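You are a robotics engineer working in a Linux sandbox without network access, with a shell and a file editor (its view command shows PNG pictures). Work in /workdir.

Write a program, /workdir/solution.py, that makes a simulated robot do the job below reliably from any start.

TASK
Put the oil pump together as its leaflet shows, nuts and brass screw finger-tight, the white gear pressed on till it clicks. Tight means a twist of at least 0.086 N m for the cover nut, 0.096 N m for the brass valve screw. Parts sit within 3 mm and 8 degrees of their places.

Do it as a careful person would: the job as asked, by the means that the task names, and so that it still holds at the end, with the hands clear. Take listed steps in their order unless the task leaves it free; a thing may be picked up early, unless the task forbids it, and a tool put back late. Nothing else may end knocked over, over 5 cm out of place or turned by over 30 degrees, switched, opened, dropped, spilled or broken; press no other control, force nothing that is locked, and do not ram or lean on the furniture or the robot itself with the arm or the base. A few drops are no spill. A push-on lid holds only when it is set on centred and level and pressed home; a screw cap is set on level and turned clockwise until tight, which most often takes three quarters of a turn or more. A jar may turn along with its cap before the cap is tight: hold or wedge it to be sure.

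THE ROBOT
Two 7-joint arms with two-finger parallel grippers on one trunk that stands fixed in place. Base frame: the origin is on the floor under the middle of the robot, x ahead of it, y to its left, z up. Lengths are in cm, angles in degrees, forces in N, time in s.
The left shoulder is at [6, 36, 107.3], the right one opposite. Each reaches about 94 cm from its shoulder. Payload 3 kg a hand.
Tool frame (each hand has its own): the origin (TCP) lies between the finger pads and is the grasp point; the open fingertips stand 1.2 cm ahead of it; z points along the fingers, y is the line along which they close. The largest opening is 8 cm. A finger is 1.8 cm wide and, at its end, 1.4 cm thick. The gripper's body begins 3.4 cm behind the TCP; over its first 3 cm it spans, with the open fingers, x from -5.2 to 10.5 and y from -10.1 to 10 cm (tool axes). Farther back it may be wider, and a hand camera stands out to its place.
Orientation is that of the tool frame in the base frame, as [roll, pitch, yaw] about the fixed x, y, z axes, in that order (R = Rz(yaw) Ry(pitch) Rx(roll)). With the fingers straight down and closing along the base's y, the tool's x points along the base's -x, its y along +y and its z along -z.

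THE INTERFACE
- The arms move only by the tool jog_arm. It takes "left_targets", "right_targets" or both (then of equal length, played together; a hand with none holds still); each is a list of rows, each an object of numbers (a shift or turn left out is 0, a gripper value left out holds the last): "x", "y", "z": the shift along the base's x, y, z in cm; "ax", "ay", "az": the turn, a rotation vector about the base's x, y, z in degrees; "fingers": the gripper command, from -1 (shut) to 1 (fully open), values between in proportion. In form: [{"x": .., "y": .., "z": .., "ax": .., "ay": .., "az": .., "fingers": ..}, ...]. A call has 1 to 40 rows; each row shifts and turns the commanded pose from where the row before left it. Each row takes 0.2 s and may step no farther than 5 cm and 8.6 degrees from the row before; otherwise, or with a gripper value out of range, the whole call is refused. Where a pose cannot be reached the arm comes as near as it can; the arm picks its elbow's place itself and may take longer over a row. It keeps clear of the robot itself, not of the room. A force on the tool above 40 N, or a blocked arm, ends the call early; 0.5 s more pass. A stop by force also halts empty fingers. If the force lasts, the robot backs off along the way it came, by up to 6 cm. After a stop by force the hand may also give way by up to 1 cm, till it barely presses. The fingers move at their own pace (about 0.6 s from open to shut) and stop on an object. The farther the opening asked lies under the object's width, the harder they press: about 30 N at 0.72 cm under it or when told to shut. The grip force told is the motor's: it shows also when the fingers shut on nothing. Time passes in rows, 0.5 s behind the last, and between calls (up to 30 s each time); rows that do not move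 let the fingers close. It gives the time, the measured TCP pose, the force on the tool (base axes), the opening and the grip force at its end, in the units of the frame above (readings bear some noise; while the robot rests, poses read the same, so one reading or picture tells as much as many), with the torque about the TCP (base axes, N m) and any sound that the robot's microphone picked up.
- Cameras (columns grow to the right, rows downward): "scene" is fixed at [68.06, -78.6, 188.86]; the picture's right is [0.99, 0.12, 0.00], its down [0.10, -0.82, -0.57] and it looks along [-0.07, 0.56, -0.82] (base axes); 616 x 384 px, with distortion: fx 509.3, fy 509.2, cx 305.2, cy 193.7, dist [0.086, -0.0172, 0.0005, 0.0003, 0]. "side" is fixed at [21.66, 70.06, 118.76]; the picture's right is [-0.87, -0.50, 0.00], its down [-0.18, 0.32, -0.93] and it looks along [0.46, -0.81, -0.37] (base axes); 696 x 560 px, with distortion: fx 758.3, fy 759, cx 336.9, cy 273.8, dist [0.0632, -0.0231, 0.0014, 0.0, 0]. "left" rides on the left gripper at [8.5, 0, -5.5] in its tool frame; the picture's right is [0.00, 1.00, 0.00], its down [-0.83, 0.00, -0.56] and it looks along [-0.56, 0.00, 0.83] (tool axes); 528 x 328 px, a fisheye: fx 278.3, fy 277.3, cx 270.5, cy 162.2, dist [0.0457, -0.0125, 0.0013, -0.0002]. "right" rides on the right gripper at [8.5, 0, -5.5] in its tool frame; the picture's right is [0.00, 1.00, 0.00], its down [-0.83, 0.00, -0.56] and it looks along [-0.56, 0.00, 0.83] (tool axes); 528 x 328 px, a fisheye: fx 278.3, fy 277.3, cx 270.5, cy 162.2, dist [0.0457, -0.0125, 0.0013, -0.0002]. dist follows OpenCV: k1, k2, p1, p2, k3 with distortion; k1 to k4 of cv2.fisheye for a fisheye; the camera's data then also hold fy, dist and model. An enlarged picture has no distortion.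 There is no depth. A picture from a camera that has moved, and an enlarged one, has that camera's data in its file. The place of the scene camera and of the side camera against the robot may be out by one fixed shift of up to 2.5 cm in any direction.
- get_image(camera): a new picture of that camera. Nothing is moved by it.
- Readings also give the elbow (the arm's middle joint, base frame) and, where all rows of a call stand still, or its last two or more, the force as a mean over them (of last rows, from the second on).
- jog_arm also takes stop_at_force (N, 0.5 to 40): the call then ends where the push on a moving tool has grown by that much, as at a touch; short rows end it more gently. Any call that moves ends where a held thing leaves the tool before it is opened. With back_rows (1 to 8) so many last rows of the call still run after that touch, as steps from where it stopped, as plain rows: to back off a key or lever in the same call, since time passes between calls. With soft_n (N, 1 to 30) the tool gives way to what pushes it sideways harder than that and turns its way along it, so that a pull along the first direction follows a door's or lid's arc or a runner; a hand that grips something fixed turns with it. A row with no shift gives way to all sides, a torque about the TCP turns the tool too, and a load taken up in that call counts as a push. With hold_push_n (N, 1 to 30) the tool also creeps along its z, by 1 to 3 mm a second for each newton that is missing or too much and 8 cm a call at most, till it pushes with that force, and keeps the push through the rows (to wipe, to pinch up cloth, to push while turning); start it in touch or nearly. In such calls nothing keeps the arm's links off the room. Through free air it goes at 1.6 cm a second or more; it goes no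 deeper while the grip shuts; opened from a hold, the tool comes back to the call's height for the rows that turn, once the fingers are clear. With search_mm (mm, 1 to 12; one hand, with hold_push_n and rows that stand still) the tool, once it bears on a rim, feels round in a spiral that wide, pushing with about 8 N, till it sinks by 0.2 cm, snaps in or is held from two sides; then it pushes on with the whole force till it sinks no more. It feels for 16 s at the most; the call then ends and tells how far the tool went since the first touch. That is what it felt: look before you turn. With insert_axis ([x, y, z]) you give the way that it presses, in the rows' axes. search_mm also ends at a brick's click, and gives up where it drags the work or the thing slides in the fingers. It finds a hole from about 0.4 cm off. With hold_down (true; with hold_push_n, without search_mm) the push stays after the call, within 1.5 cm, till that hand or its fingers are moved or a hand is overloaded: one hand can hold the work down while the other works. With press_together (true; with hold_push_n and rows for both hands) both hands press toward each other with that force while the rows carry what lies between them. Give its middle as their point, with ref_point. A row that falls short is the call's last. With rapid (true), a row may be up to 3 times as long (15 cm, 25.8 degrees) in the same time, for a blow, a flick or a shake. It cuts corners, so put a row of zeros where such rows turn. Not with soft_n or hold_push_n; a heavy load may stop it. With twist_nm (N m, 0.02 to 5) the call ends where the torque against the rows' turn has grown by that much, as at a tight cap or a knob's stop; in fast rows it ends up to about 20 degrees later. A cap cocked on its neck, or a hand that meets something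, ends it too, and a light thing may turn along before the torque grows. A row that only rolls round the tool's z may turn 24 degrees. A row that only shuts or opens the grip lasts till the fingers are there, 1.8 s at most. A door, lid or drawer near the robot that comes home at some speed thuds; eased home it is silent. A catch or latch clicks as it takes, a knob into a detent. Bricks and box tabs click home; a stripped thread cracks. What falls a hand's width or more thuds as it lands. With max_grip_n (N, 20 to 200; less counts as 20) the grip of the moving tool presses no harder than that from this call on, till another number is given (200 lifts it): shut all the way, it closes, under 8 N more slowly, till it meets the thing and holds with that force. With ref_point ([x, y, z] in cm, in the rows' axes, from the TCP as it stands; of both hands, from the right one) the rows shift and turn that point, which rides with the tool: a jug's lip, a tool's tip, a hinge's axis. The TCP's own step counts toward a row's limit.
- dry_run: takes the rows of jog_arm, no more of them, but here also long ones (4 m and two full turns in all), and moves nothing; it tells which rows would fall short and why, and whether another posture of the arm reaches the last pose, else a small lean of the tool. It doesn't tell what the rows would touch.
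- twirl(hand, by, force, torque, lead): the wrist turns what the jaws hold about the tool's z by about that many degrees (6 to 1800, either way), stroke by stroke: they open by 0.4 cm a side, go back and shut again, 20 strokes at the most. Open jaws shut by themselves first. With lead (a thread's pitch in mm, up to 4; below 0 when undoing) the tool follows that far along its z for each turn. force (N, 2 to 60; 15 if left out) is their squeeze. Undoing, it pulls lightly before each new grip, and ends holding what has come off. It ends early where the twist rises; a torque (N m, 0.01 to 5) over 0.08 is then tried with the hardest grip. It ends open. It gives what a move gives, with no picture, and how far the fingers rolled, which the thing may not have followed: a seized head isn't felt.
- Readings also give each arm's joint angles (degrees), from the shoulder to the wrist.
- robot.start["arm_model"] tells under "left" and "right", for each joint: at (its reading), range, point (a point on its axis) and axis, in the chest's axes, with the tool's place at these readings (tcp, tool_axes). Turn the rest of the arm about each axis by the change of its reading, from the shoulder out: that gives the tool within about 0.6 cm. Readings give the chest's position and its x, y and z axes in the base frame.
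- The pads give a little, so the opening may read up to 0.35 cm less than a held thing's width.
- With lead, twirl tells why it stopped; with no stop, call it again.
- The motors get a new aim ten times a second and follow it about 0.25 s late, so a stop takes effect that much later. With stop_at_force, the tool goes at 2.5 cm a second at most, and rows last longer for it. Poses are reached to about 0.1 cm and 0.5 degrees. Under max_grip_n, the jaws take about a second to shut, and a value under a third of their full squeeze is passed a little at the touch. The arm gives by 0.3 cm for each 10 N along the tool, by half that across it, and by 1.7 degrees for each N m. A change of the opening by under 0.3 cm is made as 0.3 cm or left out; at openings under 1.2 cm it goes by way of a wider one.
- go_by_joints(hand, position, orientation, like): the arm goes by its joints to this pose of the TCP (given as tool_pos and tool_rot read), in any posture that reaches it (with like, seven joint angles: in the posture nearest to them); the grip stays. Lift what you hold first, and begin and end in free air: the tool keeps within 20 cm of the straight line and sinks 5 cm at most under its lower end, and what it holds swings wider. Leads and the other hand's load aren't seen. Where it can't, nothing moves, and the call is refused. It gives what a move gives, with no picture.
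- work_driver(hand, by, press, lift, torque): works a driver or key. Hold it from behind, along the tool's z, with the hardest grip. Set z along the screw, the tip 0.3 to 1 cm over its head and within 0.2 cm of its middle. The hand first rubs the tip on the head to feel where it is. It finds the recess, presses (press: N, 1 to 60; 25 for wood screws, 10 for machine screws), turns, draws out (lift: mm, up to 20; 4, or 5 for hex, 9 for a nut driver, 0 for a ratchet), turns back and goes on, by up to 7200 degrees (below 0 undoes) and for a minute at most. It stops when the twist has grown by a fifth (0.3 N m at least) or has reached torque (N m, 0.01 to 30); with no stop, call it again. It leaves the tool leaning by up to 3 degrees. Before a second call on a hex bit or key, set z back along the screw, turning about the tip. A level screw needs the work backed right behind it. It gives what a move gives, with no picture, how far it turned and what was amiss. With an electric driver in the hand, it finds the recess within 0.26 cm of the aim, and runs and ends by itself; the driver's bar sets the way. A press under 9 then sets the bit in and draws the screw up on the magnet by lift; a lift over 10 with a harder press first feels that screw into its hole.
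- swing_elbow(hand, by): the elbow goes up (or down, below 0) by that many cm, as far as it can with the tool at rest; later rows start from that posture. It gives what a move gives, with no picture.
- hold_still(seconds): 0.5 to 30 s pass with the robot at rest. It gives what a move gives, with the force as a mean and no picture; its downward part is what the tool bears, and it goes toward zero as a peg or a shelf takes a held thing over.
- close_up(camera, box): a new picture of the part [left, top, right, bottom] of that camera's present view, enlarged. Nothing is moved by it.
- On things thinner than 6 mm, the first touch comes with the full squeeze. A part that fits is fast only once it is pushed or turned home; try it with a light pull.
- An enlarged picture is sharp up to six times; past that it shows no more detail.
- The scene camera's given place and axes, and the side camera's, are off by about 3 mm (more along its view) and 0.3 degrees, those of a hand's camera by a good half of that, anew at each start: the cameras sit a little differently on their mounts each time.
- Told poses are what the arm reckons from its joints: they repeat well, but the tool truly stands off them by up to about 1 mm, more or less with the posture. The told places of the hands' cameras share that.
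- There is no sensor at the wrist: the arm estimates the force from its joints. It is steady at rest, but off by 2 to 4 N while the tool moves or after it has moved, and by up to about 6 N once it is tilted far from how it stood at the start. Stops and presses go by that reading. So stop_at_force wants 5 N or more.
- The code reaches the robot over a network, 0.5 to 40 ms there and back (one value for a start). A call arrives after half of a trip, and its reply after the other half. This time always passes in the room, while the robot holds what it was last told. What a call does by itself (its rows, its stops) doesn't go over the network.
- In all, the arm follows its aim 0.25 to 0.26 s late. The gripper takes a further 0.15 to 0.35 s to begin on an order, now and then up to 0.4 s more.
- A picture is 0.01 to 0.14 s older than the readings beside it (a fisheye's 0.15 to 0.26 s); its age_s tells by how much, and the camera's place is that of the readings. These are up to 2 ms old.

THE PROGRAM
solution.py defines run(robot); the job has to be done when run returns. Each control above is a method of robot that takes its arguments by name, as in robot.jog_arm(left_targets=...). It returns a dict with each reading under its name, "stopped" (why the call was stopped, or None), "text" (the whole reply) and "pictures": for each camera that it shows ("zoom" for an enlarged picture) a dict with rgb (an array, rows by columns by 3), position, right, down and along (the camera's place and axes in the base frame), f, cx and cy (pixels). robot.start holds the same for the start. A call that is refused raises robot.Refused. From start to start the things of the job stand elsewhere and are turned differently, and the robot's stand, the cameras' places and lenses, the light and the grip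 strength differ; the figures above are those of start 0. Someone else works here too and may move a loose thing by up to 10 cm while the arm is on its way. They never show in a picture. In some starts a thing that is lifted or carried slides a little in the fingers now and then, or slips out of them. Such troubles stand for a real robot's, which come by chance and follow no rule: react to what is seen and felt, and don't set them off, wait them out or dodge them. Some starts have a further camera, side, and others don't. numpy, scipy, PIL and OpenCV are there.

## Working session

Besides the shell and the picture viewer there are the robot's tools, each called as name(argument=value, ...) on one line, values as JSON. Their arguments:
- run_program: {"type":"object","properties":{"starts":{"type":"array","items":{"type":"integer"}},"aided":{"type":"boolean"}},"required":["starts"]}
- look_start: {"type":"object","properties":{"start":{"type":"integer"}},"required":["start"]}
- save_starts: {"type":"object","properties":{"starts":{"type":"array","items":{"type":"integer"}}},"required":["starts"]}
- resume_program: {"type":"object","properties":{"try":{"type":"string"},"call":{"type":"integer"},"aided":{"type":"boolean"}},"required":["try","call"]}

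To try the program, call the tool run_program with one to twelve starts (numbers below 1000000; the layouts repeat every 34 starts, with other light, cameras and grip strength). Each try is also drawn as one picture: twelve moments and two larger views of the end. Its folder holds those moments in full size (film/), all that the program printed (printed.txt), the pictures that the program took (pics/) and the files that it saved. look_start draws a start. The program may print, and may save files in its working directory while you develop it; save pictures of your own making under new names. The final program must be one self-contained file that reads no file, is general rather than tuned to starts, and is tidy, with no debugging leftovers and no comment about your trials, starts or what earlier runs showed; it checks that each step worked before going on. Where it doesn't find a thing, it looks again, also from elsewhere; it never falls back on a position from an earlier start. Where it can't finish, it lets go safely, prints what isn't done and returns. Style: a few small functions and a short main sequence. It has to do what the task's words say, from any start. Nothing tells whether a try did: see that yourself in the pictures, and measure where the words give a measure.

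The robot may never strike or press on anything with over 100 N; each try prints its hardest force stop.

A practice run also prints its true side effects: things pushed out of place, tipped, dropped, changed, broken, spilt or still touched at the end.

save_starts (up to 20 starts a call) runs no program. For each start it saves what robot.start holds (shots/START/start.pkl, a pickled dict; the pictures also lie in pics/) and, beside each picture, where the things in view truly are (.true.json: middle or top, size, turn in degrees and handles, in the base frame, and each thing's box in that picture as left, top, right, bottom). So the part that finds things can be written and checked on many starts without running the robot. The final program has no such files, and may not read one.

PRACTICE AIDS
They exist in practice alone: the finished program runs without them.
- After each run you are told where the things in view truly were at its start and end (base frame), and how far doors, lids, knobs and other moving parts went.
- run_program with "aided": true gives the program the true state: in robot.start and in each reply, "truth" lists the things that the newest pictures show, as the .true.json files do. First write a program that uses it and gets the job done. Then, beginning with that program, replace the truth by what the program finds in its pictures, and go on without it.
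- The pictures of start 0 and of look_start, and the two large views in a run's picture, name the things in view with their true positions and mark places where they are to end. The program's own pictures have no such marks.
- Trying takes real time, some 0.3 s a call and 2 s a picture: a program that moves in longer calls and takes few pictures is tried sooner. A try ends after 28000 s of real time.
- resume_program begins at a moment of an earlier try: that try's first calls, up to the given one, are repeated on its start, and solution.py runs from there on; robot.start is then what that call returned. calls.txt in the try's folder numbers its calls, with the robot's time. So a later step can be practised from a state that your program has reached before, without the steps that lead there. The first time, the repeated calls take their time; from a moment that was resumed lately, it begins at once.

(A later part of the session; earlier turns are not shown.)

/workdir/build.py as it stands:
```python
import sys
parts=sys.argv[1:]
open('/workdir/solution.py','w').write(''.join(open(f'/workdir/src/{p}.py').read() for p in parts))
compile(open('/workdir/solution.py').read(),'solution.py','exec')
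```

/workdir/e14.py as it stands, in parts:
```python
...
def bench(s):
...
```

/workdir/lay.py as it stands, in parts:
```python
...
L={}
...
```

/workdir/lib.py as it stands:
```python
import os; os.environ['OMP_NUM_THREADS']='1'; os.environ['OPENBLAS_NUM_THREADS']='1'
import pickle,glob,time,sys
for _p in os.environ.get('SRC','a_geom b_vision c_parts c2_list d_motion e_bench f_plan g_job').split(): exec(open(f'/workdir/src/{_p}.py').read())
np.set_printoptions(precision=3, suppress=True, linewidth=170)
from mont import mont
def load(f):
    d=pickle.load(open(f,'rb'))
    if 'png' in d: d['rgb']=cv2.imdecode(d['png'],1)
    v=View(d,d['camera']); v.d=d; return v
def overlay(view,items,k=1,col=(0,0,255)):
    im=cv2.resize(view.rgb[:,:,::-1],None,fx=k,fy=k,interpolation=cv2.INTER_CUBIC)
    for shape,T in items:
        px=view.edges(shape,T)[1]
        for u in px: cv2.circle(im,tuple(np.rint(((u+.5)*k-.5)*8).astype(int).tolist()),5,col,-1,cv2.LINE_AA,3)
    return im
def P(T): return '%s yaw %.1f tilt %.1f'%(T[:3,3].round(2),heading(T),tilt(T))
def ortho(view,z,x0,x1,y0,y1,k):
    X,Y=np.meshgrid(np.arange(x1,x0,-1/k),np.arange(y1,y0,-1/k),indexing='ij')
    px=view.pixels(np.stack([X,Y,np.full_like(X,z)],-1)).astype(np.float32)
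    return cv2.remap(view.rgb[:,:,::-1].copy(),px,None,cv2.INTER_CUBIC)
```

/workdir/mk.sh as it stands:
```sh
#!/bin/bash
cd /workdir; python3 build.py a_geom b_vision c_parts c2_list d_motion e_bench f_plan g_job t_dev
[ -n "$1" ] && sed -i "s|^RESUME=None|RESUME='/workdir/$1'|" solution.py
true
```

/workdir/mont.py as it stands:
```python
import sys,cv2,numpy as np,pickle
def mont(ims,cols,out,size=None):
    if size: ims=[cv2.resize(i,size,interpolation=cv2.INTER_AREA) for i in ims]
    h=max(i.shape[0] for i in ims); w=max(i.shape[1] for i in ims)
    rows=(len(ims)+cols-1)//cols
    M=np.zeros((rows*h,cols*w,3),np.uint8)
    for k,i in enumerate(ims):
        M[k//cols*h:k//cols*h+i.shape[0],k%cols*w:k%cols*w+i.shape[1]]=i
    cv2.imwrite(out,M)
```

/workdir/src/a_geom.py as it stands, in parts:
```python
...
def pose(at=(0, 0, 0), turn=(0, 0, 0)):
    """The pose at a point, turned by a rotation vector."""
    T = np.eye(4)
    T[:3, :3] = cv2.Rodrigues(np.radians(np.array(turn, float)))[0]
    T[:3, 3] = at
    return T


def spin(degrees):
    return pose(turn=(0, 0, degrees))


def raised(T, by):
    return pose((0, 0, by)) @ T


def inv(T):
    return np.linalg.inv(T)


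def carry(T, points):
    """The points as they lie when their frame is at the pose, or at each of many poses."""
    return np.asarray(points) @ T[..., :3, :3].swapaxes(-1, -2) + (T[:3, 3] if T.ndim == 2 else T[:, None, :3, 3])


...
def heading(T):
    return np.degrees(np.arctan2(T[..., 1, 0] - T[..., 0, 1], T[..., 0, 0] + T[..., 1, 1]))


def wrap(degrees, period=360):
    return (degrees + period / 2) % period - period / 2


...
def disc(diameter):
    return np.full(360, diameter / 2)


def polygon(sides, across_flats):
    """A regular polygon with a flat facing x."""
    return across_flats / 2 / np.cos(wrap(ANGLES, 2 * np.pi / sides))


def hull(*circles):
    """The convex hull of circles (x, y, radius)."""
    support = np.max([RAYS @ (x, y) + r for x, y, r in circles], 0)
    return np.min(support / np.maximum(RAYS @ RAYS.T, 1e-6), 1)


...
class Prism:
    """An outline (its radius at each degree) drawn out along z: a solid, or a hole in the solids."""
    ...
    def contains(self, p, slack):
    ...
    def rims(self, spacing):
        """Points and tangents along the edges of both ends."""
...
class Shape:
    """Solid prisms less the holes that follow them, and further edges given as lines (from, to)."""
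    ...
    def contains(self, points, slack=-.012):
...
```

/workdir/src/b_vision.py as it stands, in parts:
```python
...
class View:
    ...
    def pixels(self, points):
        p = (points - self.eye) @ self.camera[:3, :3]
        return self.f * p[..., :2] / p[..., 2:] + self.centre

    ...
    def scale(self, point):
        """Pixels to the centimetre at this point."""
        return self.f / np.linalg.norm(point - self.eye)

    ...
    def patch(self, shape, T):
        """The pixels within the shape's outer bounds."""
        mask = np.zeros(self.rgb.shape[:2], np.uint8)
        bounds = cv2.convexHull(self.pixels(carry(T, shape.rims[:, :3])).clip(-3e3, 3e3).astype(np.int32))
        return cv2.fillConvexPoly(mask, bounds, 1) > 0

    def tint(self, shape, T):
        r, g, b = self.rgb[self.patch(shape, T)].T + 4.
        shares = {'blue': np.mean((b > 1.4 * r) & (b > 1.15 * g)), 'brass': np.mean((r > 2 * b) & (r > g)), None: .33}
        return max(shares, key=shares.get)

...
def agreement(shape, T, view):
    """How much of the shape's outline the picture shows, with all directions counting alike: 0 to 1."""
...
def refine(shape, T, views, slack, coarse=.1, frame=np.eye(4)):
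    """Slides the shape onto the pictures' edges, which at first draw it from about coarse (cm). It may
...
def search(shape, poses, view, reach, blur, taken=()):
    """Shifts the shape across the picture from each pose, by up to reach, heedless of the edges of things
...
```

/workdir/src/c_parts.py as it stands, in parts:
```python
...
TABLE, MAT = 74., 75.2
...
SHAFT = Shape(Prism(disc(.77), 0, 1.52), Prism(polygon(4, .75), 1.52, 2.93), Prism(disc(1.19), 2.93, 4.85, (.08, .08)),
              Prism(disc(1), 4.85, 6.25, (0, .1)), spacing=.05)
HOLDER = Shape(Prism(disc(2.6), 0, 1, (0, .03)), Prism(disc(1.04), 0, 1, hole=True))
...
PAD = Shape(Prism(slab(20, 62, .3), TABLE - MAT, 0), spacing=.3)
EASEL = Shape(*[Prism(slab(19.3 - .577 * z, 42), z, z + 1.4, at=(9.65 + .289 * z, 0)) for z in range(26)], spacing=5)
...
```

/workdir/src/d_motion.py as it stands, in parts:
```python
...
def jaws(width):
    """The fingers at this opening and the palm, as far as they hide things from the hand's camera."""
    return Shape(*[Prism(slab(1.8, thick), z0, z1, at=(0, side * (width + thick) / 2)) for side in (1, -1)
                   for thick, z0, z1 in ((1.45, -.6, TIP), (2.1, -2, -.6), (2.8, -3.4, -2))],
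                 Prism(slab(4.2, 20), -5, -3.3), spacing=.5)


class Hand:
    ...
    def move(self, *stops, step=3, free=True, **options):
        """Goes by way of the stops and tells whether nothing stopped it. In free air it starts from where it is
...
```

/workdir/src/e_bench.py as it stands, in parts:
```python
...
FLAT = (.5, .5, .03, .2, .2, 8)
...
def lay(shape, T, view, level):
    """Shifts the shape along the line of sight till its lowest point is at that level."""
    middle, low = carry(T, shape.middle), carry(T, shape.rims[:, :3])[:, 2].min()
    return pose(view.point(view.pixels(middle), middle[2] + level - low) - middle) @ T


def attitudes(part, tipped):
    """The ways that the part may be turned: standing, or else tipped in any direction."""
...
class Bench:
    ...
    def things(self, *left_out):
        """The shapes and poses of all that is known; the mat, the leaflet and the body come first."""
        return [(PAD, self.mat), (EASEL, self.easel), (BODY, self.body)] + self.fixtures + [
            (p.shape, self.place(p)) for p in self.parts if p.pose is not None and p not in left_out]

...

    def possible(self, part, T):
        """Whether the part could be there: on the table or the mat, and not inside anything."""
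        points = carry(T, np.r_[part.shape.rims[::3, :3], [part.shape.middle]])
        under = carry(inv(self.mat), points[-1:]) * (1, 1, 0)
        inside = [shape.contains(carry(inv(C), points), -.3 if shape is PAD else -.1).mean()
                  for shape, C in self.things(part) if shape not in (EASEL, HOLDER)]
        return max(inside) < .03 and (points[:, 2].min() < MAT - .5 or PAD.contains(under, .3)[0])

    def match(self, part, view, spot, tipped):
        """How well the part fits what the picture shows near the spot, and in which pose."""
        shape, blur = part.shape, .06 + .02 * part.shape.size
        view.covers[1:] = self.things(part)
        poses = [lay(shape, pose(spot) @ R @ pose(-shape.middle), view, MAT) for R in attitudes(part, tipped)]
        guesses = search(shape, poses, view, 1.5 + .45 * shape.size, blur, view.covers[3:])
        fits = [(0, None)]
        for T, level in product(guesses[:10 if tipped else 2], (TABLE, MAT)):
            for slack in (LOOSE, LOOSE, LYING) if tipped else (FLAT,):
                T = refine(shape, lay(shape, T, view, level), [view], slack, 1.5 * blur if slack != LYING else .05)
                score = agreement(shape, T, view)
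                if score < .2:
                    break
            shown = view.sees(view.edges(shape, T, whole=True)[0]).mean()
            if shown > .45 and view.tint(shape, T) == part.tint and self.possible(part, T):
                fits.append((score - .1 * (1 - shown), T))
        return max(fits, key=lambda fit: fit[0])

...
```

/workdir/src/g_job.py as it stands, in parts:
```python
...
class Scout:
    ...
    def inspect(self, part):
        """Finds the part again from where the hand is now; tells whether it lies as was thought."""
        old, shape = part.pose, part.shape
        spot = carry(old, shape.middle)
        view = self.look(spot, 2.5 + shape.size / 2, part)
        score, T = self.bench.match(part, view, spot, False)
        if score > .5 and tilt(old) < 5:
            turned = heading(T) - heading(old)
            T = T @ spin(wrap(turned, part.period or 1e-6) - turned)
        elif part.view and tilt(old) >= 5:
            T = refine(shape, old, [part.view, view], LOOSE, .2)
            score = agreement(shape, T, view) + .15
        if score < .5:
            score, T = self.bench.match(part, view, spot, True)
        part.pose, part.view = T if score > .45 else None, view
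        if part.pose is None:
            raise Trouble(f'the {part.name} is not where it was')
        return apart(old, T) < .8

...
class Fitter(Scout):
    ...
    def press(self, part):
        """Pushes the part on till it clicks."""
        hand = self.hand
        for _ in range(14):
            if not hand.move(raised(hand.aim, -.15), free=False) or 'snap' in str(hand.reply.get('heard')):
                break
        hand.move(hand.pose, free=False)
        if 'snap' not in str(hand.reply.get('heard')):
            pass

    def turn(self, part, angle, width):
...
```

run_program(starts=[4])

```text
start 4: the program ran to its end; ended at 329 s after 254 calls; force stops 0; side effects: none; picture: runs/019_start4/film.png
truly, at the start (base frame, cm): outer rotor middle [66.4, 5.3, 75.9], turned -62.0 degrees; inner rotor middle [59.2, 12.2, 75.9], turned -126.0 degrees; pump shaft middle [72.0, 16.5, 78.3], turned -90.0 degrees; pump cover middle [69.7, -31.2, 76.0], turned -145.0 degrees; relief plunger middle [67.2, 19.6, 76.1], turned -19.0 degrees; blue relief spring middle [78.2, 15.3, 74.9], turned -25.0 degrees; cover nut middle [67.9, -23.2, 75.7], turned -91.0 degrees; cover nut middle [61.8, -37.8, 75.7], turned 151.0 degrees; white drive gear middle [60.2, -9.4, 75.9], turned 24.0 degrees; brass valve screw middle [72.9, 22.4, 74.9], turned -126.0 degrees; oil pump body middle [70.7, -10.0, 78.2], turned -90.0 degrees; oil pump leaflet middle [88.1, -10.0, 87.3], turned -90.0 degrees
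truly, at the end (base frame, cm): outer rotor middle [70.7, -8.9, 78.5], turned -90.0 degrees; inner rotor middle [70.7, -9.2, 78.5], turned -180.0 degrees; pump shaft middle [70.7, -9.2, 79.5], turned -95.0 degrees; pump cover middle [69.7, -31.2, 76.0], turned -145.0 degrees; relief plunger middle [67.2, 19.6, 76.1], turned -19.0 degrees; blue relief spring middle [78.2, 15.3, 74.9], turned -25.0 degrees; cover nut middle [67.9, -23.2, 75.7], turned -91.0 degrees; cover nut middle [61.8, -37.8, 75.7], turned 151.0 degrees; white drive gear middle [60.2, -9.4, 75.9], turned 24.0 degrees; brass valve screw middle [72.9, 22.4, 74.9], turned -126.0 degrees; oil pump body middle [70.7, -10.0, 78.2], turned -90.0 degrees; oil pump leaflet middle [88.1, -10.0, 87.3], turned -90.0 degrees; blue inlet camshaft middle [65.2, -71.5, 77.4], turned -90.0 degrees; red exhaust camshaft middle [56.8, -71.5, 77.4], turned -90.0 degrees; bucket tappet middle [49.5, -67.5, 75.1], turned -90.0 degrees; camshaft rest middle [61.0, -72.3, 75.5], turned -90.0 degrees
Traceback (most recent call last):
  File "solution.py", line 1211, in run
    try: _run(Spy(robot))
         ~~~~^^^^^^^^^^^^
  File "solution.py", line 1131, in run
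    fitter.fit(part)
    ~~~~~~~~~~^^^^^^
  File "solution.py", line 1171, in g
    try: r=f(self,*a,**k)
           ~^^^^^^^^^^^^^
  File "solution.py", line 1113, in fit
    plan = self.take(part)
  File "solution.py", line 958, in take
    if self.inspect(part):
       ~~~~~~~~~~~~^^^^^^
  File "solution.py", line 1171, in g
    try: r=f(self,*a,**k)
           ~^^^^^^^^^^^^^
  File "solution.py", line 935, in inspect
    raise Trouble(f'the {part.name} is not where it was')
<run_path>.Trouble: the cover is not where it was
```

```bash
cd /workdir && cut -c1-210 runs/019_start4/log.txt | head -80; ls runs/019_start4 | tail -20
```

```text
#8 t5 r3  mount left [-0.092  0.034 -0.116] [0.072 0.037 0.051]
#12 t8 r5  mount right [ 0.138 -0.028 -0.152] [ 0.038 -0.039 -0.107]
#12 t8 r5  ==== step 0 outer rotor tries 0
#12 t8 r5   survey
#18 t18 r9    overview [67.32 -9.96 75.19] h0.1 t0.1 [70.31 -9.15 75.21] h-0.4 t0.2 [ 78.03 -10.14  73.97] h0.6 t0.1
#88 t69 r67   found outer rotor [66.41  5.24 75.19] h9.9 t0.0 0.73
#88 t69 r68   found inner rotor [59.16 12.17 75.19] h53.9 t0.1 0.68
#88 t69 r68   found shaft [71.92 16.45 75.21] h3.0 t0.2 0.62
#88 t69 r68   found cover [ 69.62 -31.21  75.15] h125.1 t0.2 0.70
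#88 t69 r68   found cover nut [ 61.71 -37.75  75.19] h1.1 t0.0 0.71
#88 t69 r68   found cover nut [ 61.71 -37.75  75.19] h60.7 t0.0 0.70
#88 t69 r68   found drive gear [60.15 -9.32 75.23] h8.8 t0.0 0.76
#88 t69 r68   found relief plunger [67.19 19.57 75.21] h-0.7 t0.0 0.64
#88 t69 r68   found relief spring [78.   15.24 74.  ] h0.4 t0.0 0.58
#88 t69 r68   found valve screw [72.93 22.32 74.  ] h25.3 t0.1 0.62
#88 t69 r68   plan 2.2 right direct w4.2 [66.41  5.24 76.99] y-0 l0 > [70.62 -8.91 79.6 ] y-28 l0 margin 7
#100 t119 r78   inspect outer rotor [66.4   5.33 75.17] h10.3 t0.1 [-0.018  0.082 -0.016] True 0.74
#108 t130 r81   grasped w 4.13 two-view [-0.039 -0.008  0.059] 0.74
#118 t142 r88   watch held [-0.033 -0.009 -0.008] [-0.  -0.3 -0.1] 0.64 body [70.68 -9.18 75.19] h0.2 t0.3 [ 0.073 -0.031 -0.002] 0.72
#123 t147 r92   watch held [-0.001 -0.     0.01 ] [-0.   0.2  0.1] 0.65 body [70.68 -9.18 75.18] h0.2 t0.2 [-0.001 -0.004 -0.008] 0.75
#128 t152 r95   watch held [-0.008  0.     0.004] [ 0.  -0.   0.2] 0.65 body [70.68 -9.18 75.2 ] h0.2 t0.2 [0.001 0.001 0.014] 0.75
#133 t157 r98   watch held [-0.007 -0.     0.005] [ 0. -0.  0.] 0.66 body [70.69 -9.18 75.21] h0.2 t0.2 [0.01  0.004 0.014] 0.74
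#138 t165 r102   lower 0.85 short -0.01 foot [0.01 0.22 3.54] h-18.0 t0.3 [-2.1, 0.6, -2.0]
#141 t168 r104   measure outer rotor [0.   0.26 3.57] h-18.0 t0.0 > [0.   0.26 2.59] h-17.5 t0.0 0.66 body [-0.023 -0.018 -0.014] 0.1
#141 t168 r104  ==== step 1 inner rotor tries 0
#141 t168 r104   plan 2.5 right direct w2.3 [59.16 12.17 76.99] y9 l0 > [70.68 -9.21 79.6 ] y-45 l0 margin 7
#148 t177 r108   inspect inner rotor [59.21 12.21 75.17] h54.6 t0.0 [ 0.053  0.033 -0.015] True 0.77
#159 t192 r111   grasped w 2.21 two-view [ 0.004 -0.012 -0.006] 0.75
#170 t205 r119   watch held [ 0.005 -0.007  0.011] [-0.2  0.  -0. ] 0.70 body [70.69 -9.17 75.19] h0.2 t0.2 [ 0.027  0.023 -0.007] 0.75
#175 t211 r122   watch held [0.004 0.004 0.006] [0.  0.2 0. ] 0.70 body [70.7  -9.18 75.18] h0.2 t0.2 [ 0.003 -0.011 -0.007] 0.69
#180 t218 r125   lower 0.85 short -0.00 foot [0.03 0.01 3.55] h-0.0 t0.6 [0.1, 1.1, 0.5]
#183 t221 r127   measure inner rotor [0.   0.   3.57] h0.0 t0.0 > [0.  0.  2.6] h0.0 t0.0 0.71 body [-0.014 -0.006 -0.   ] 0.1
#183 t221 r127  ==== step 2 shaft tries 0
#183 t221 r127   plan 3.5 left direct w1.0 [71.83 16.43 81.51] y3 l5 > [70.57 -9.21 82.69] y0 l5 margin 7
#195 t244 r133   inspect shaft [71.9  16.45 75.2 ] h5.2 t0.1 [-0.018  0.    -0.011] True 0.68
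#203 t255 r136   grasped w 0.9 two-view [-0.027  0.004  0.017] 0.63
#214 t270 r141   watch held [-0.015 -0.028 -0.008] [ 0.2 -0.3  0.4] 0.61 body [70.66 -9.24 75.18] h-0.3 t0.2 [-0.028 -0.049 -0.006] 0.68
#219 t275 r144   watch held [ 0.059 -0.003  0.042] [ 0.   1.2 -0.1] 0.59 body [70.68 -9.24 75.16] h-0.3 t0.3 [ 0.02  -0.005 -0.016] 0.70
#224 t280 r147   watch held [0.006 0.002 0.006] [ 0.   0.2 -0.3] 0.56 body [70.66 -9.24 75.18] h-0.2 t0.2 [-0.018  0.003  0.017] 0.70
#229 t285 r150   watch held [-0.007 -0.003 -0.002] [ 0.  -0.2 -0.1] 0.58 body [70.68 -9.25 75.17] h-0.2 t0.3 [ 0.018 -0.013 -0.01 ] 0.68
#234 t290 r153   watch held [0.001 0.004 0.002] [-0.1  0.1 -0.1] 0.58 body [70.68 -9.25 75.17] h-0.2 t0.3 [ 0.003  0.002 -0.004] 0.68
#239 t302 r159   lower 3.52 short 0.31 foot [ 0.06 -0.02  1.19] h-0.1 t0.1 [-1.6, 1.0, 5.3]
#242 t305 r161   measure shaft [0.  0.  1.2] h0.0 t0.0 > [0.  0.  1.2] h-1.3 t0.0 0.54 body [-0.     0.011 -0.001] -0.1
#242 t305 r161  ==== step 3 cover tries 0
#242 t305 r162   plan 2.1 right direct w2.4 [ 69.63 -31.21  77.32] y-45 l0 > [70.66 -9.25 81.35] y10 l0 margin 7
#254 t329 r173    TROUBLE in inspect the cover is not where it was
#254 t329 r173  Traceback (most recent call last):
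  File "solution.py", line 1211, in run
    try: _run(Spy(robot))
         ~~~~^^^^^^^^^^^^
  File "solution.py", line 1131, in run
    fitter.fit(part)
    ~~~~~~~~~~^^^^^^
  File "solution.py", line 1171, in g
    try: r=f(self,*a,**k)
           ~^^^^^^^^^^^^^
  File "solution.py", line 1113, in fit
    plan = self.take(part)
  File "solution.py", line 958, in take
    if self.inspect(part):
       ~~~~~~~~~~~~^^^^^^
  File "solution.py", line 1171, in g
    try: r=f(self,*a,**k)
           ~^^^^^^^^^^^^^
  File "solution.py", line 935, in inspect
    raise Trouble(f'the {part.name} is not where it was')
<run_path>.Trouble: the cover is not where it was

#254 t329 r173  END
0229_29_watch.jpg
0229_29_watch.pkl
0234_30_watch.jpg
0234_30_watch.pkl
0242_31_measure.jpg
0242_31_measure.pkl
0254_32_trouble.jpg
0254_32_trouble.pkl
calls.txt
film
film.png
log.txt
moves.txt
pics
printed.txt
solution.py
state_12.pkl
state_141.pkl
state_183.pkl
state_242.pkl
```

```bash
cd /workdir && cat > m.py <<'EOF'
import sys,glob,os
from mont import *
cols,d=int(sys.argv[1]),sys.argv[2]
fs=[]
for p in sys.argv[3:]: fs+=sorted(glob.glob(f'runs/{d}/{p}*.jpg'))
ims=[]
for f in fs:
    i=cv2.imread(f); cv2.putText(i,f.split('/')[-1][:-4],(4,16),0,.55,(0,255,255),1); ims.append(i)
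sz=int(os.environ.get('SZ',500))
mont(ims,cols,'v/a.png',(sz,sz))
EOF
SZ=520 python3 m.py 3 019_start4 0254 0195 0203 0214 0234 0242
```

```text
(no output)
```

View /workdir/v/a.png

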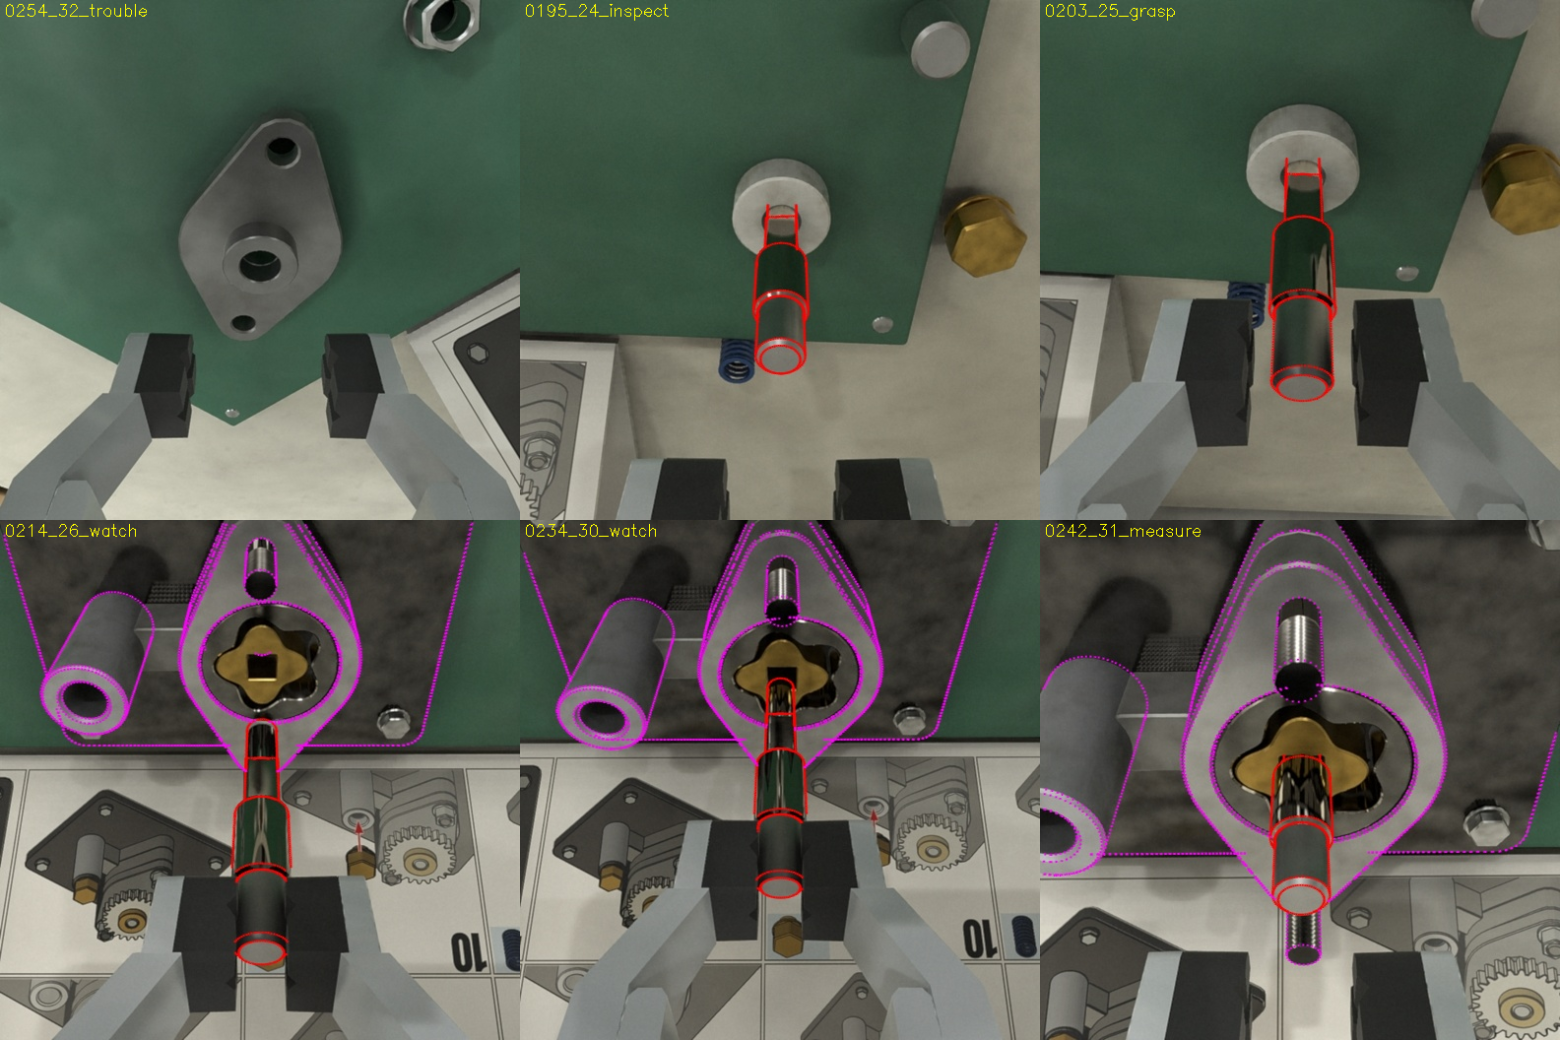

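```bash
cd /workdir && cat > e17.py <<'EOF'
from lib import *
def state(f):
    d=pickle.load(open(f,'rb')); b=Bench(); b.mat,b.body,b.easel=d['mat'],d['body'],d['easel']; b.fixtures=[(HOLDER,T) for T in d['fix']]
    for q,(T,f,v) in zip(b.parts,d['parts']): q.pose,q.fitted=T,f
    return b
if __name__=='__main__':
    b=state('runs/019_start4/state_242.pkl'); p=b.parts[3]
    v=load('runs/019_start4/0254_32_trouble.pkl'); v.covers=[(jaws(3.1),v.d['tool'])]+b.things(p)
    spot=carry(p.pose,p.shape.middle)
    print(b.match(p,v,spot,False))
    T=refine(p.shape,p.pose,[v],FLAT,.2); print(P(T),agreement(p.shape,T,v),v.tint(p.shape,T),b.possible(p,T))
    poses = [lay(p.shape, pose(spot) @ R @ pose(-p.shape.middle), v, MAT) for R in attitudes(p, False)]
    for T in search(p.shape, poses, v, 1.5 + .45 * p.shape.size, .24, v.covers[3:])[:4]: print(P(T))
EOF
python3 e17.py; python3 -c "
import lay
print([t['yaw'] for s in range(34) for t in lay.L[s] if t['name']=='pump shaft'])"
```

```text
(np.float64(0.011022629805257304), array([[ -0.83 ,  -0.558,   0.   ,  63.274],
       [  0.558,  -0.83 ,  -0.   , -30.518],
       [  0.   ,  -0.   ,   1.   ,  75.202],
       [  0.   ,   0.   ,   0.   ,   1.   ]]))
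[ 69.67 -31.25  75.16] yaw 125.1 tilt 0.2 0.7390232882032529 None True
[ 62.75 -30.39  75.2 ] yaw 60.0 tilt 0.0
[ 62.75 -30.39  75.2 ] yaw 138.0 tilt 0.0
[ 62.75 -30.39  75.2 ] yaw 30.0 tilt 0.0
[ 62.75 -30.39  75.2 ] yaw 42.0 tilt 0.0
[-90.0, -90.0, -90.0, -90.0, -90.0, -90.0, -90.0, -90.0, -90.0, -90.0, -90.0, -90.0, -90.0, -90.0, -90.0, -90.0, -90.0, -90.0, -90.0, -90.0, -90.0, -90.0, -90.0, -90.0, -90.0, -90.0, -90.0, -90.0, -90.0, -90.0, -90.0, -90.0, -90.0, -90.0]
```

```bash
cd /workdir && python3 - <<'EOF'
p='src/b_vision.py'; s=open(p).read()
s=s.replace('''        mask = np.zeros(self.rgb.shape[:2], np.uint8)
        bounds = cv2.convexHull(self.pixels(carry(T, shape.rims[:, :3])).clip(-3e3, 3e3).astype(np.int32))
        return cv2.fillConvexPoly(mask, bounds, 1) > 0
''','''        mask, points = np.zeros(self.rgb.shape[:2], np.uint8), carry(T, shape.rims[:, :3])
        if ((points - self.eye) @ self.camera[:3, 2]).min() > 1:
            cv2.fillConvexPoly(mask, cv2.convexHull(self.pixels(points).astype(np.int32)), 1)
        return mask > 0
''')
open(p,'w').write(s)
EOF
cat > e18.py <<'EOF'
from e12 import *
vs=[]
for s in (0,1,4,7,14,18,23,24,29,30,31,32):
    t=[t for t in LY.L[s] if t['name']=='pump shaft'][0]; c=np.array(t['centre'][:2]+[75.2])
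    for f in glob.glob(f'runs/017_start{s}/*_z.pkl'):
        d=pickle.load(open(f,'rb'))
        if np.linalg.norm(d['p']-c)<1.6: vs.append((load(f),c)); break
for f in ('0195_24_inspect','0203_25_grasp'):
    v=load(f'runs/019_start4/{f}.pkl'); vs.append((v,v.d['poses'][0][:3,3]))
ims=[]
for v,c in vs:
    u=(v.pixels(c+(0,0,2.2))).astype(int); r=int(v.scale(c)*1.6)
    ims.append(cv2.resize(cv2.getRectSubPix(v.rgb[:,:,::-1].copy(),(2*r,2*r),tuple(u.tolist())),(330,330),interpolation=cv2.INTER_CUBIC))
mont(ims,5,'v/a.png')
print([round(float(np.degrees(np.arctan2(*(c-v.eye)[1::-1])))) for v,c in vs])
for w in (.75,.77,.79,.81,.83):
    S=Shape(Prism(disc(.77), 0, 1.52), Prism(polygon(4, w), 1.52, 2.93), Prism(disc(1.19), 2.93, 4.85, (.08, .08)),Prism(disc(1), 4.85, 6.25, (0, .1)), spacing=.05)
    o=[];a=[]
    for v,c in vs:
        v.covers=[(HOLDER,pose(c))]
        T=refine(S,pose(c),[v],FLAT,.2); T=refine(S,T,[v],FLAT,.05); o.append(heading(T)); a.append(agreement(S,T,v))
    print(w,np.round(o,1),np.mean(a))
EOF
python3 e18.py
```

```text
[-14, -15, -14, -14, -13, -13, -13, -14, -14, -13, -13, 2, 5]
0.75 [-0.1  0.7 -0.1  1.1  0.3 -0.9  0.7  1.2  0.1 -6.   0.6  1.   1.5] 0.6557381969328587
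0.77 [-3.6 -2.7 -2.7 -1.  -2.2 -3.5 -1.6 -1.8 -2.6 -7.7 -1.5  1.2  2.7] 0.656648835766826
0.79 [-5.9 -5.7 -4.8 -3.4 -4.2 -5.9 -3.6 -4.2 -5.4 -9.  -3.5  1.6  1.9] 0.6586928085795082
0.81 [ -7.4  -7.3  -6.8  -6.   -5.6  -7.4  -5.7  -6.1  -7.2 -10.4  -5.4   2.    2.5] 0.6528150821910993
0.83 [-9.2 -8.8 -8.3 -7.8 -7.5 -8.9 -7.3 -7.6 -8.4 -8.7 -7.3  1.3  3.9] 0.6558721295299681
```

View /workdir/v/a.png

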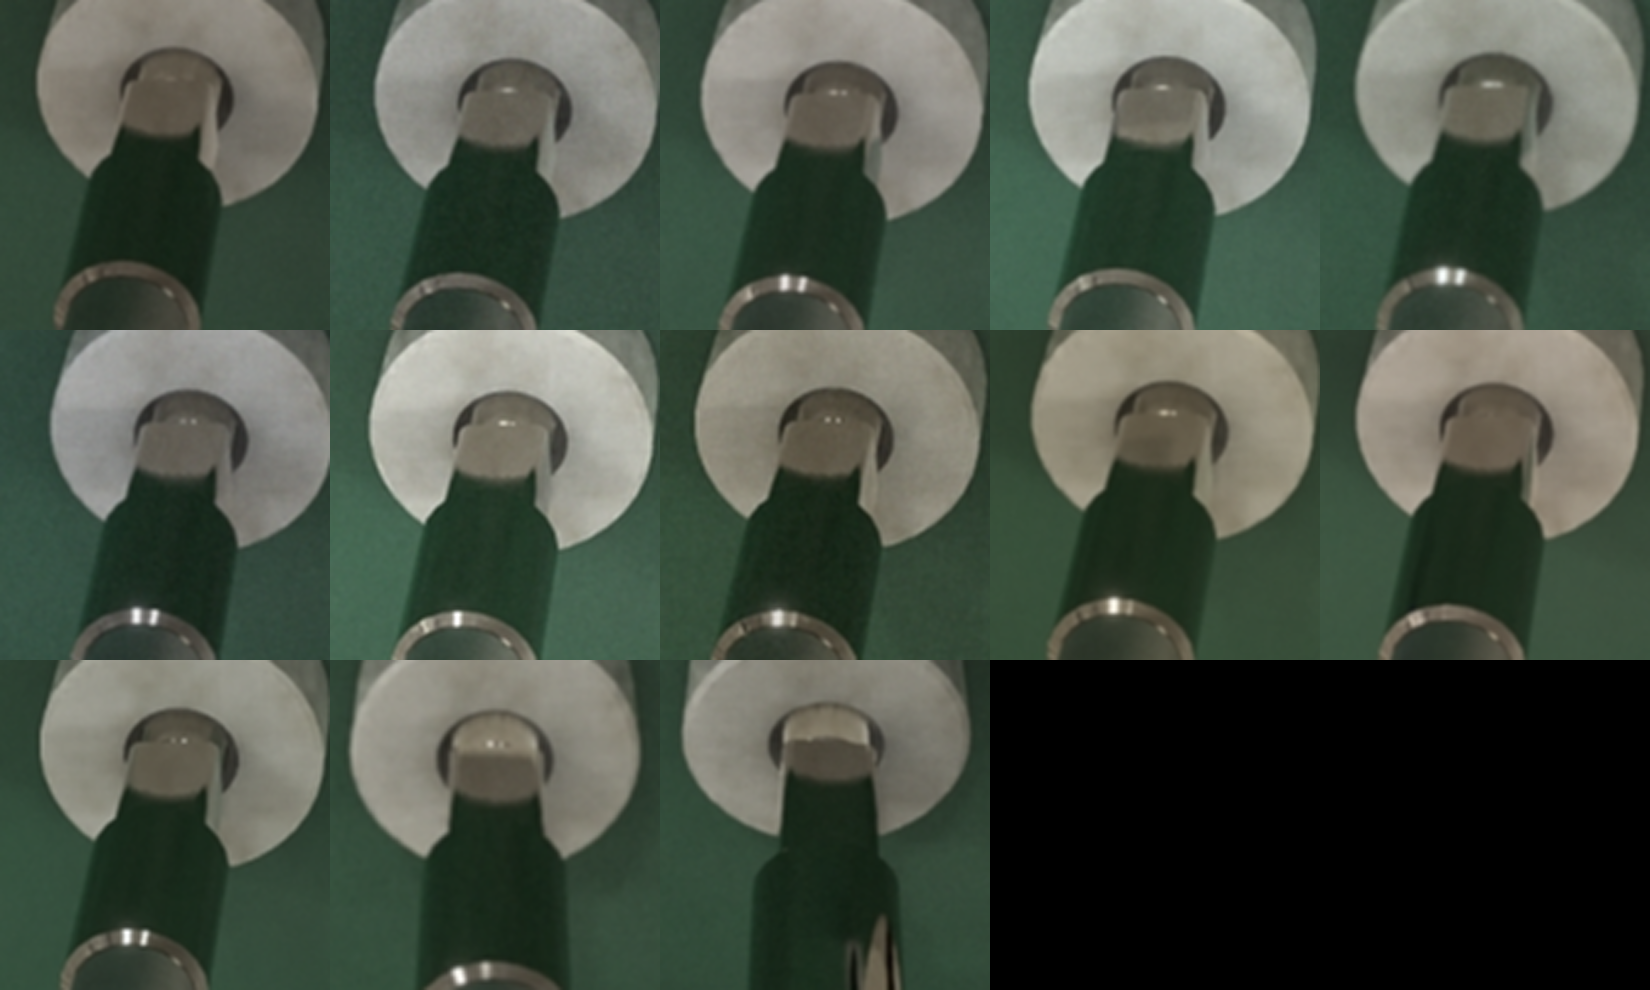

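```bash
cd /workdir && python3 - <<'EOF'
s=open('e18.py').read()
a=s.index('for w in (.75')
s=s[:a]+'''for w,c_ in ((.78,.04),(.8,.04),(.78,.06),(.8,.06),(.8,.08),(.82,.08),(.8,.1)):
    h=w/2; corners=[(i*a,j*b) for i in(-1,1) for j in(-1,1) for a,b in((h,h-c_),(h-c_,h))]
    S=Shape(Prism(disc(.77), 0, 1.52), Prism(hull(*[(x,y,0) for x,y in corners]), 1.52, 2.93), Prism(disc(1.19), 2.93, 4.85, (.08, .08)),Prism(disc(1), 4.85, 6.25, (0, .1)), spacing=.05,lines=[((x,y,1.52),(x,y,2.93)) for x,y in corners])
    for h0 in (-5,5):
      o=[];a=[]
      for v,c in vs:
        v.covers=[(HOLDER,pose(c))]
        T=refine(S,pose(c)@spin(h0),[v],FLAT,.2); T=refine(S,T,[v],FLAT,.05); o.append(heading(T)); a.append(agreement(S,T,v))
      print(w,c_,np.round(o,1),np.mean(a).round(3))
'''
open('e18.py','w').write(s)
EOF
python3 e18.py
```

```text
[-14, -15, -14, -14, -13, -13, -13, -14, -14, -13, -13, 2, 5]
0.78 0.04 [-1.8 -1.9 -1.5  0.8 -1.1 -2.7 -1.4 -1.3 -2.  -8.3 -1.3  0.7  2.6] 0.649
0.78 0.04 [-1.9 -1.9 -1.4  0.9 -1.1 -2.6 -1.1 -1.2 -1.9 -8.  -1.2  0.8  2.5] 0.649
0.8 0.04 [-4.  -3.7 -3.8 -1.6 -3.3 -4.  -2.7 -2.4 -3.5 -8.8 -2.5  1.2  2.8] 0.652
0.8 0.04 [-4.  -3.6 -3.8 -1.5 -3.3 -3.9 -2.7 -2.4 -3.4 -8.6 -2.5  1.3  2.9] 0.652
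0.78 0.06 [ 0.9  1.4  1.4  1.6  0.2  1.6  0.7  1.7  1.2 -7.9  1.5  0.8  2.7] 0.648
0.78 0.06 [ 1.   1.2  1.3  1.7  0.2  2.1  0.7  1.8  1.3 -7.8  1.7  1.   2.6] 0.649
0.8 0.06 [-5.1 -5.6 -5.2  0.4 -2.2 -5.9 -2.8 -5.7 -5.7 -8.3 -2.4  1.   3.3] 0.65
0.8 0.06 [-5.  -5.6 -5.2  2.  -2.  -5.6 -2.7 -5.5 -5.7 -8.3 -2.   1.   3.4] 0.651
0.8 0.08 [-6.6 -7.   1.4  1.6 -1.   3.1 -1.8 -6.9 -7.2 -8.7  1.4  1.2  3.1] 0.647
0.8 0.08 [-6.4  2.   1.4  1.8 -0.9  3.2 -1.7  2.   2.1 -8.9  1.7  0.7  3.1] 0.648
0.82 0.08 [-6.7 -7.1 -6.8 -7.1 -5.3 -7.4 -4.9 -6.9 -6.9 -9.  -6.   0.4  4.4] 0.644
0.82 0.08 [-6.7 -7.  -6.8  2.  -5.1  3.7 -4.8 -6.9 -6.9 -8.  -5.7  1.   3.3] 0.642
0.8 0.1 [-8.2  3.1  0.6  0.1  0.9  3.7 -0.5  3.4  3.2 -9.8  0.5  1.4  3.1] 0.644
0.8 0.1 [ 3.9  3.2  0.7  0.3  1.9  3.9 -0.5  3.3  3.2 -9.6  0.9  1.6  3.1] 0.645
```

```bash
cd /workdir && python3 - <<'EOF'
p='src/e_bench.py'; s=open(p).read()
a=s.index('    def possible('); b=s.index('    def match(')
s=s[:a]+'''    def possible(self, part, T):
        """Whether the part could be there: on the table or the mat, and not inside anything."""
        middle, points = carry(T, part.shape.middle), carry(T, part.shape.rims[::3, :3])
        inside = [shape.contains(carry(inv(C), .9 * points + .1 * middle), -.25 if shape is PAD else 0).mean()
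                  for shape, C in self.things(part) if shape not in (EASEL, HOLDER)]
        over_mat = PAD.contains(carry(inv(self.mat), [middle]) * (1, 1, 0), .3)[0]
        return max(inside) < .03 and (over_mat or points[:, 2].min() < MAT - .5)

'''+s[b:]
open(p,'w').write(s)
p='src/g_job.py'; s=open(p).read()
s=s.replace('''            turned = heading(T) - heading(old)
''','''            askew = wrap(heading(T) - heading(self.bench.mat), 90)
            if shape is SHAFT and abs(askew) < 12:    # its holder has it square to the mat; its mirror flats show little
                T = T @ spin(-askew)
            turned = heading(T) - heading(old)
''')
s=s.replace('''        for _ in range(14):
            if not hand.move(raised(hand.aim, -.15), free=False) or 'snap' in str(hand.reply.get('heard')):
                break
        hand.move(hand.pose, free=False)
        if 'snap' not in str(hand.reply.get('heard')):
            pass
''','''        for _ in range(14):
            if not hand.move(raised(hand.aim, -.15), free=False) or 'snap' in str(hand.reply.get('heard')):
                break
        hand.move(hand.pose, free=False)
''')
open(p,'w').write(s)
EOF
python3 - <<'EOF'
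import pickle,numpy as np
f='/workdir/runs/019_start4/state_242.pkl'; d=pickle.load(open(f,'rb'))
T=d['parts'][5][0].copy(); T[:2,3]=(67.85,-23.2); d['parts'][5]=(T,False,None); pickle.dump(d,open(f,'wb'))
EOF
./mk.sh runs/019_start4/state_242.pkl; sed -n '240,244p' runs/019_start4/calls.txt | cut -c1-150
```

```text
240 303.4 s jog_arm
241 305.1 s jog_arm
242 305.2 s close_up
243 313.5 s jog_arm
244 314.6 s jog_arm
```

resume_program(try="019_start4", call=242)

```text
start 4: the program ran to its end; ended at 1634 s after 1027 calls; force stops 0; side effects: none; picture: runs/020_start4/film.png
truly, at the start (base frame, cm): outer rotor middle [66.4, 5.3, 75.9], turned -62.0 degrees; inner rotor middle [59.2, 12.2, 75.9], turned -126.0 degrees; pump shaft middle [72.0, 16.5, 78.3], turned -90.0 degrees; pump cover middle [69.7, -31.2, 76.0], turned -145.0 degrees; relief plunger middle [67.2, 19.6, 76.1], turned -19.0 degrees; blue relief spring middle [78.2, 15.3, 74.9], turned -25.0 degrees; cover nut middle [67.9, -23.2, 75.7], turned -91.0 degrees; cover nut middle [61.8, -37.8, 75.7], turned 151.0 degrees; white drive gear middle [60.2, -9.4, 75.9], turned 24.0 degrees; brass valve screw middle [72.9, 22.4, 74.9], turned -126.0 degrees; oil pump body middle [70.7, -10.0, 78.2], turned -90.0 degrees; oil pump leaflet middle [88.1, -10.0, 87.3], turned -90.0 degrees
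truly, at the end (base frame, cm): outer rotor middle [70.8, -8.9, 78.5], turned -91.0 degrees; inner rotor middle [70.8, -9.2, 78.5], turned 179.0 degrees; pump shaft middle [70.8, -9.2, 79.5], turned -96.0 degrees; pump cover middle [70.8, -9.1, 80.0], turned -91.0 degrees; relief plunger middle [70.6, -14.2, 77.5], turned -69.0 degrees; blue relief spring middle [78.2, 15.3, 74.9], turned -25.0 degrees; cover nut middle [74.3, -9.2, 80.6], turned -123.0 degrees; cover nut middle [67.1, -9.1, 80.6], turned 165.0 degrees; white drive gear middle [70.8, -9.2, 81.9], turned 23.0 degrees; brass valve screw middle [72.9, 22.4, 74.9], turned -126.0 degrees; oil pump body middle [70.7, -10.0, 78.2], turned -91.0 degrees; oil pump leaflet middle [88.1, -10.0, 87.3], turned -90.0 degrees; bucket tappet middle [43.7, -67.5, 75.1], turned -90.0 degrees; bucket tappet middle [49.5, -67.5, 75.1], turned -90.0 degrees; red exhaust camshaft middle [56.8, -71.5, 77.4], turned -90.0 degrees; blue inlet camshaft middle [65.2, -71.5, 77.4], turned -90.0 degrees
 plan = self.take(part)
  File "solution.py", line 963, in take
    self.grasp(part, plan)
    ~~~~~~~~~~^^^^^^^^^^^^
  File "solution.py", line 1173, in g
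    try: r=f(self,*a,**k)
           ~^^^^^^^^^^^^^
  File "solution.py", line 970, in grasp
    hand.go(part.pose @ plan.grasp, step=.4, stop_at_force=8)
    ~~~~~~~^^^^^^^^^^^^^^^^^^^^^^^^^^^^^^^^^^^^^^^^^^^^^^^^^^
  File "solution.py", line 503, in go
    raise Trouble(f'the {self.side} hand was stopped: {self.reply["stopped"]}')
<run_path>.Trouble: the left hand was stopped: stopped in row 13 (left hand): the force on the tool changed by as much as was asked; the commanded pose now lies on the row's line, as far along as the tool got
```

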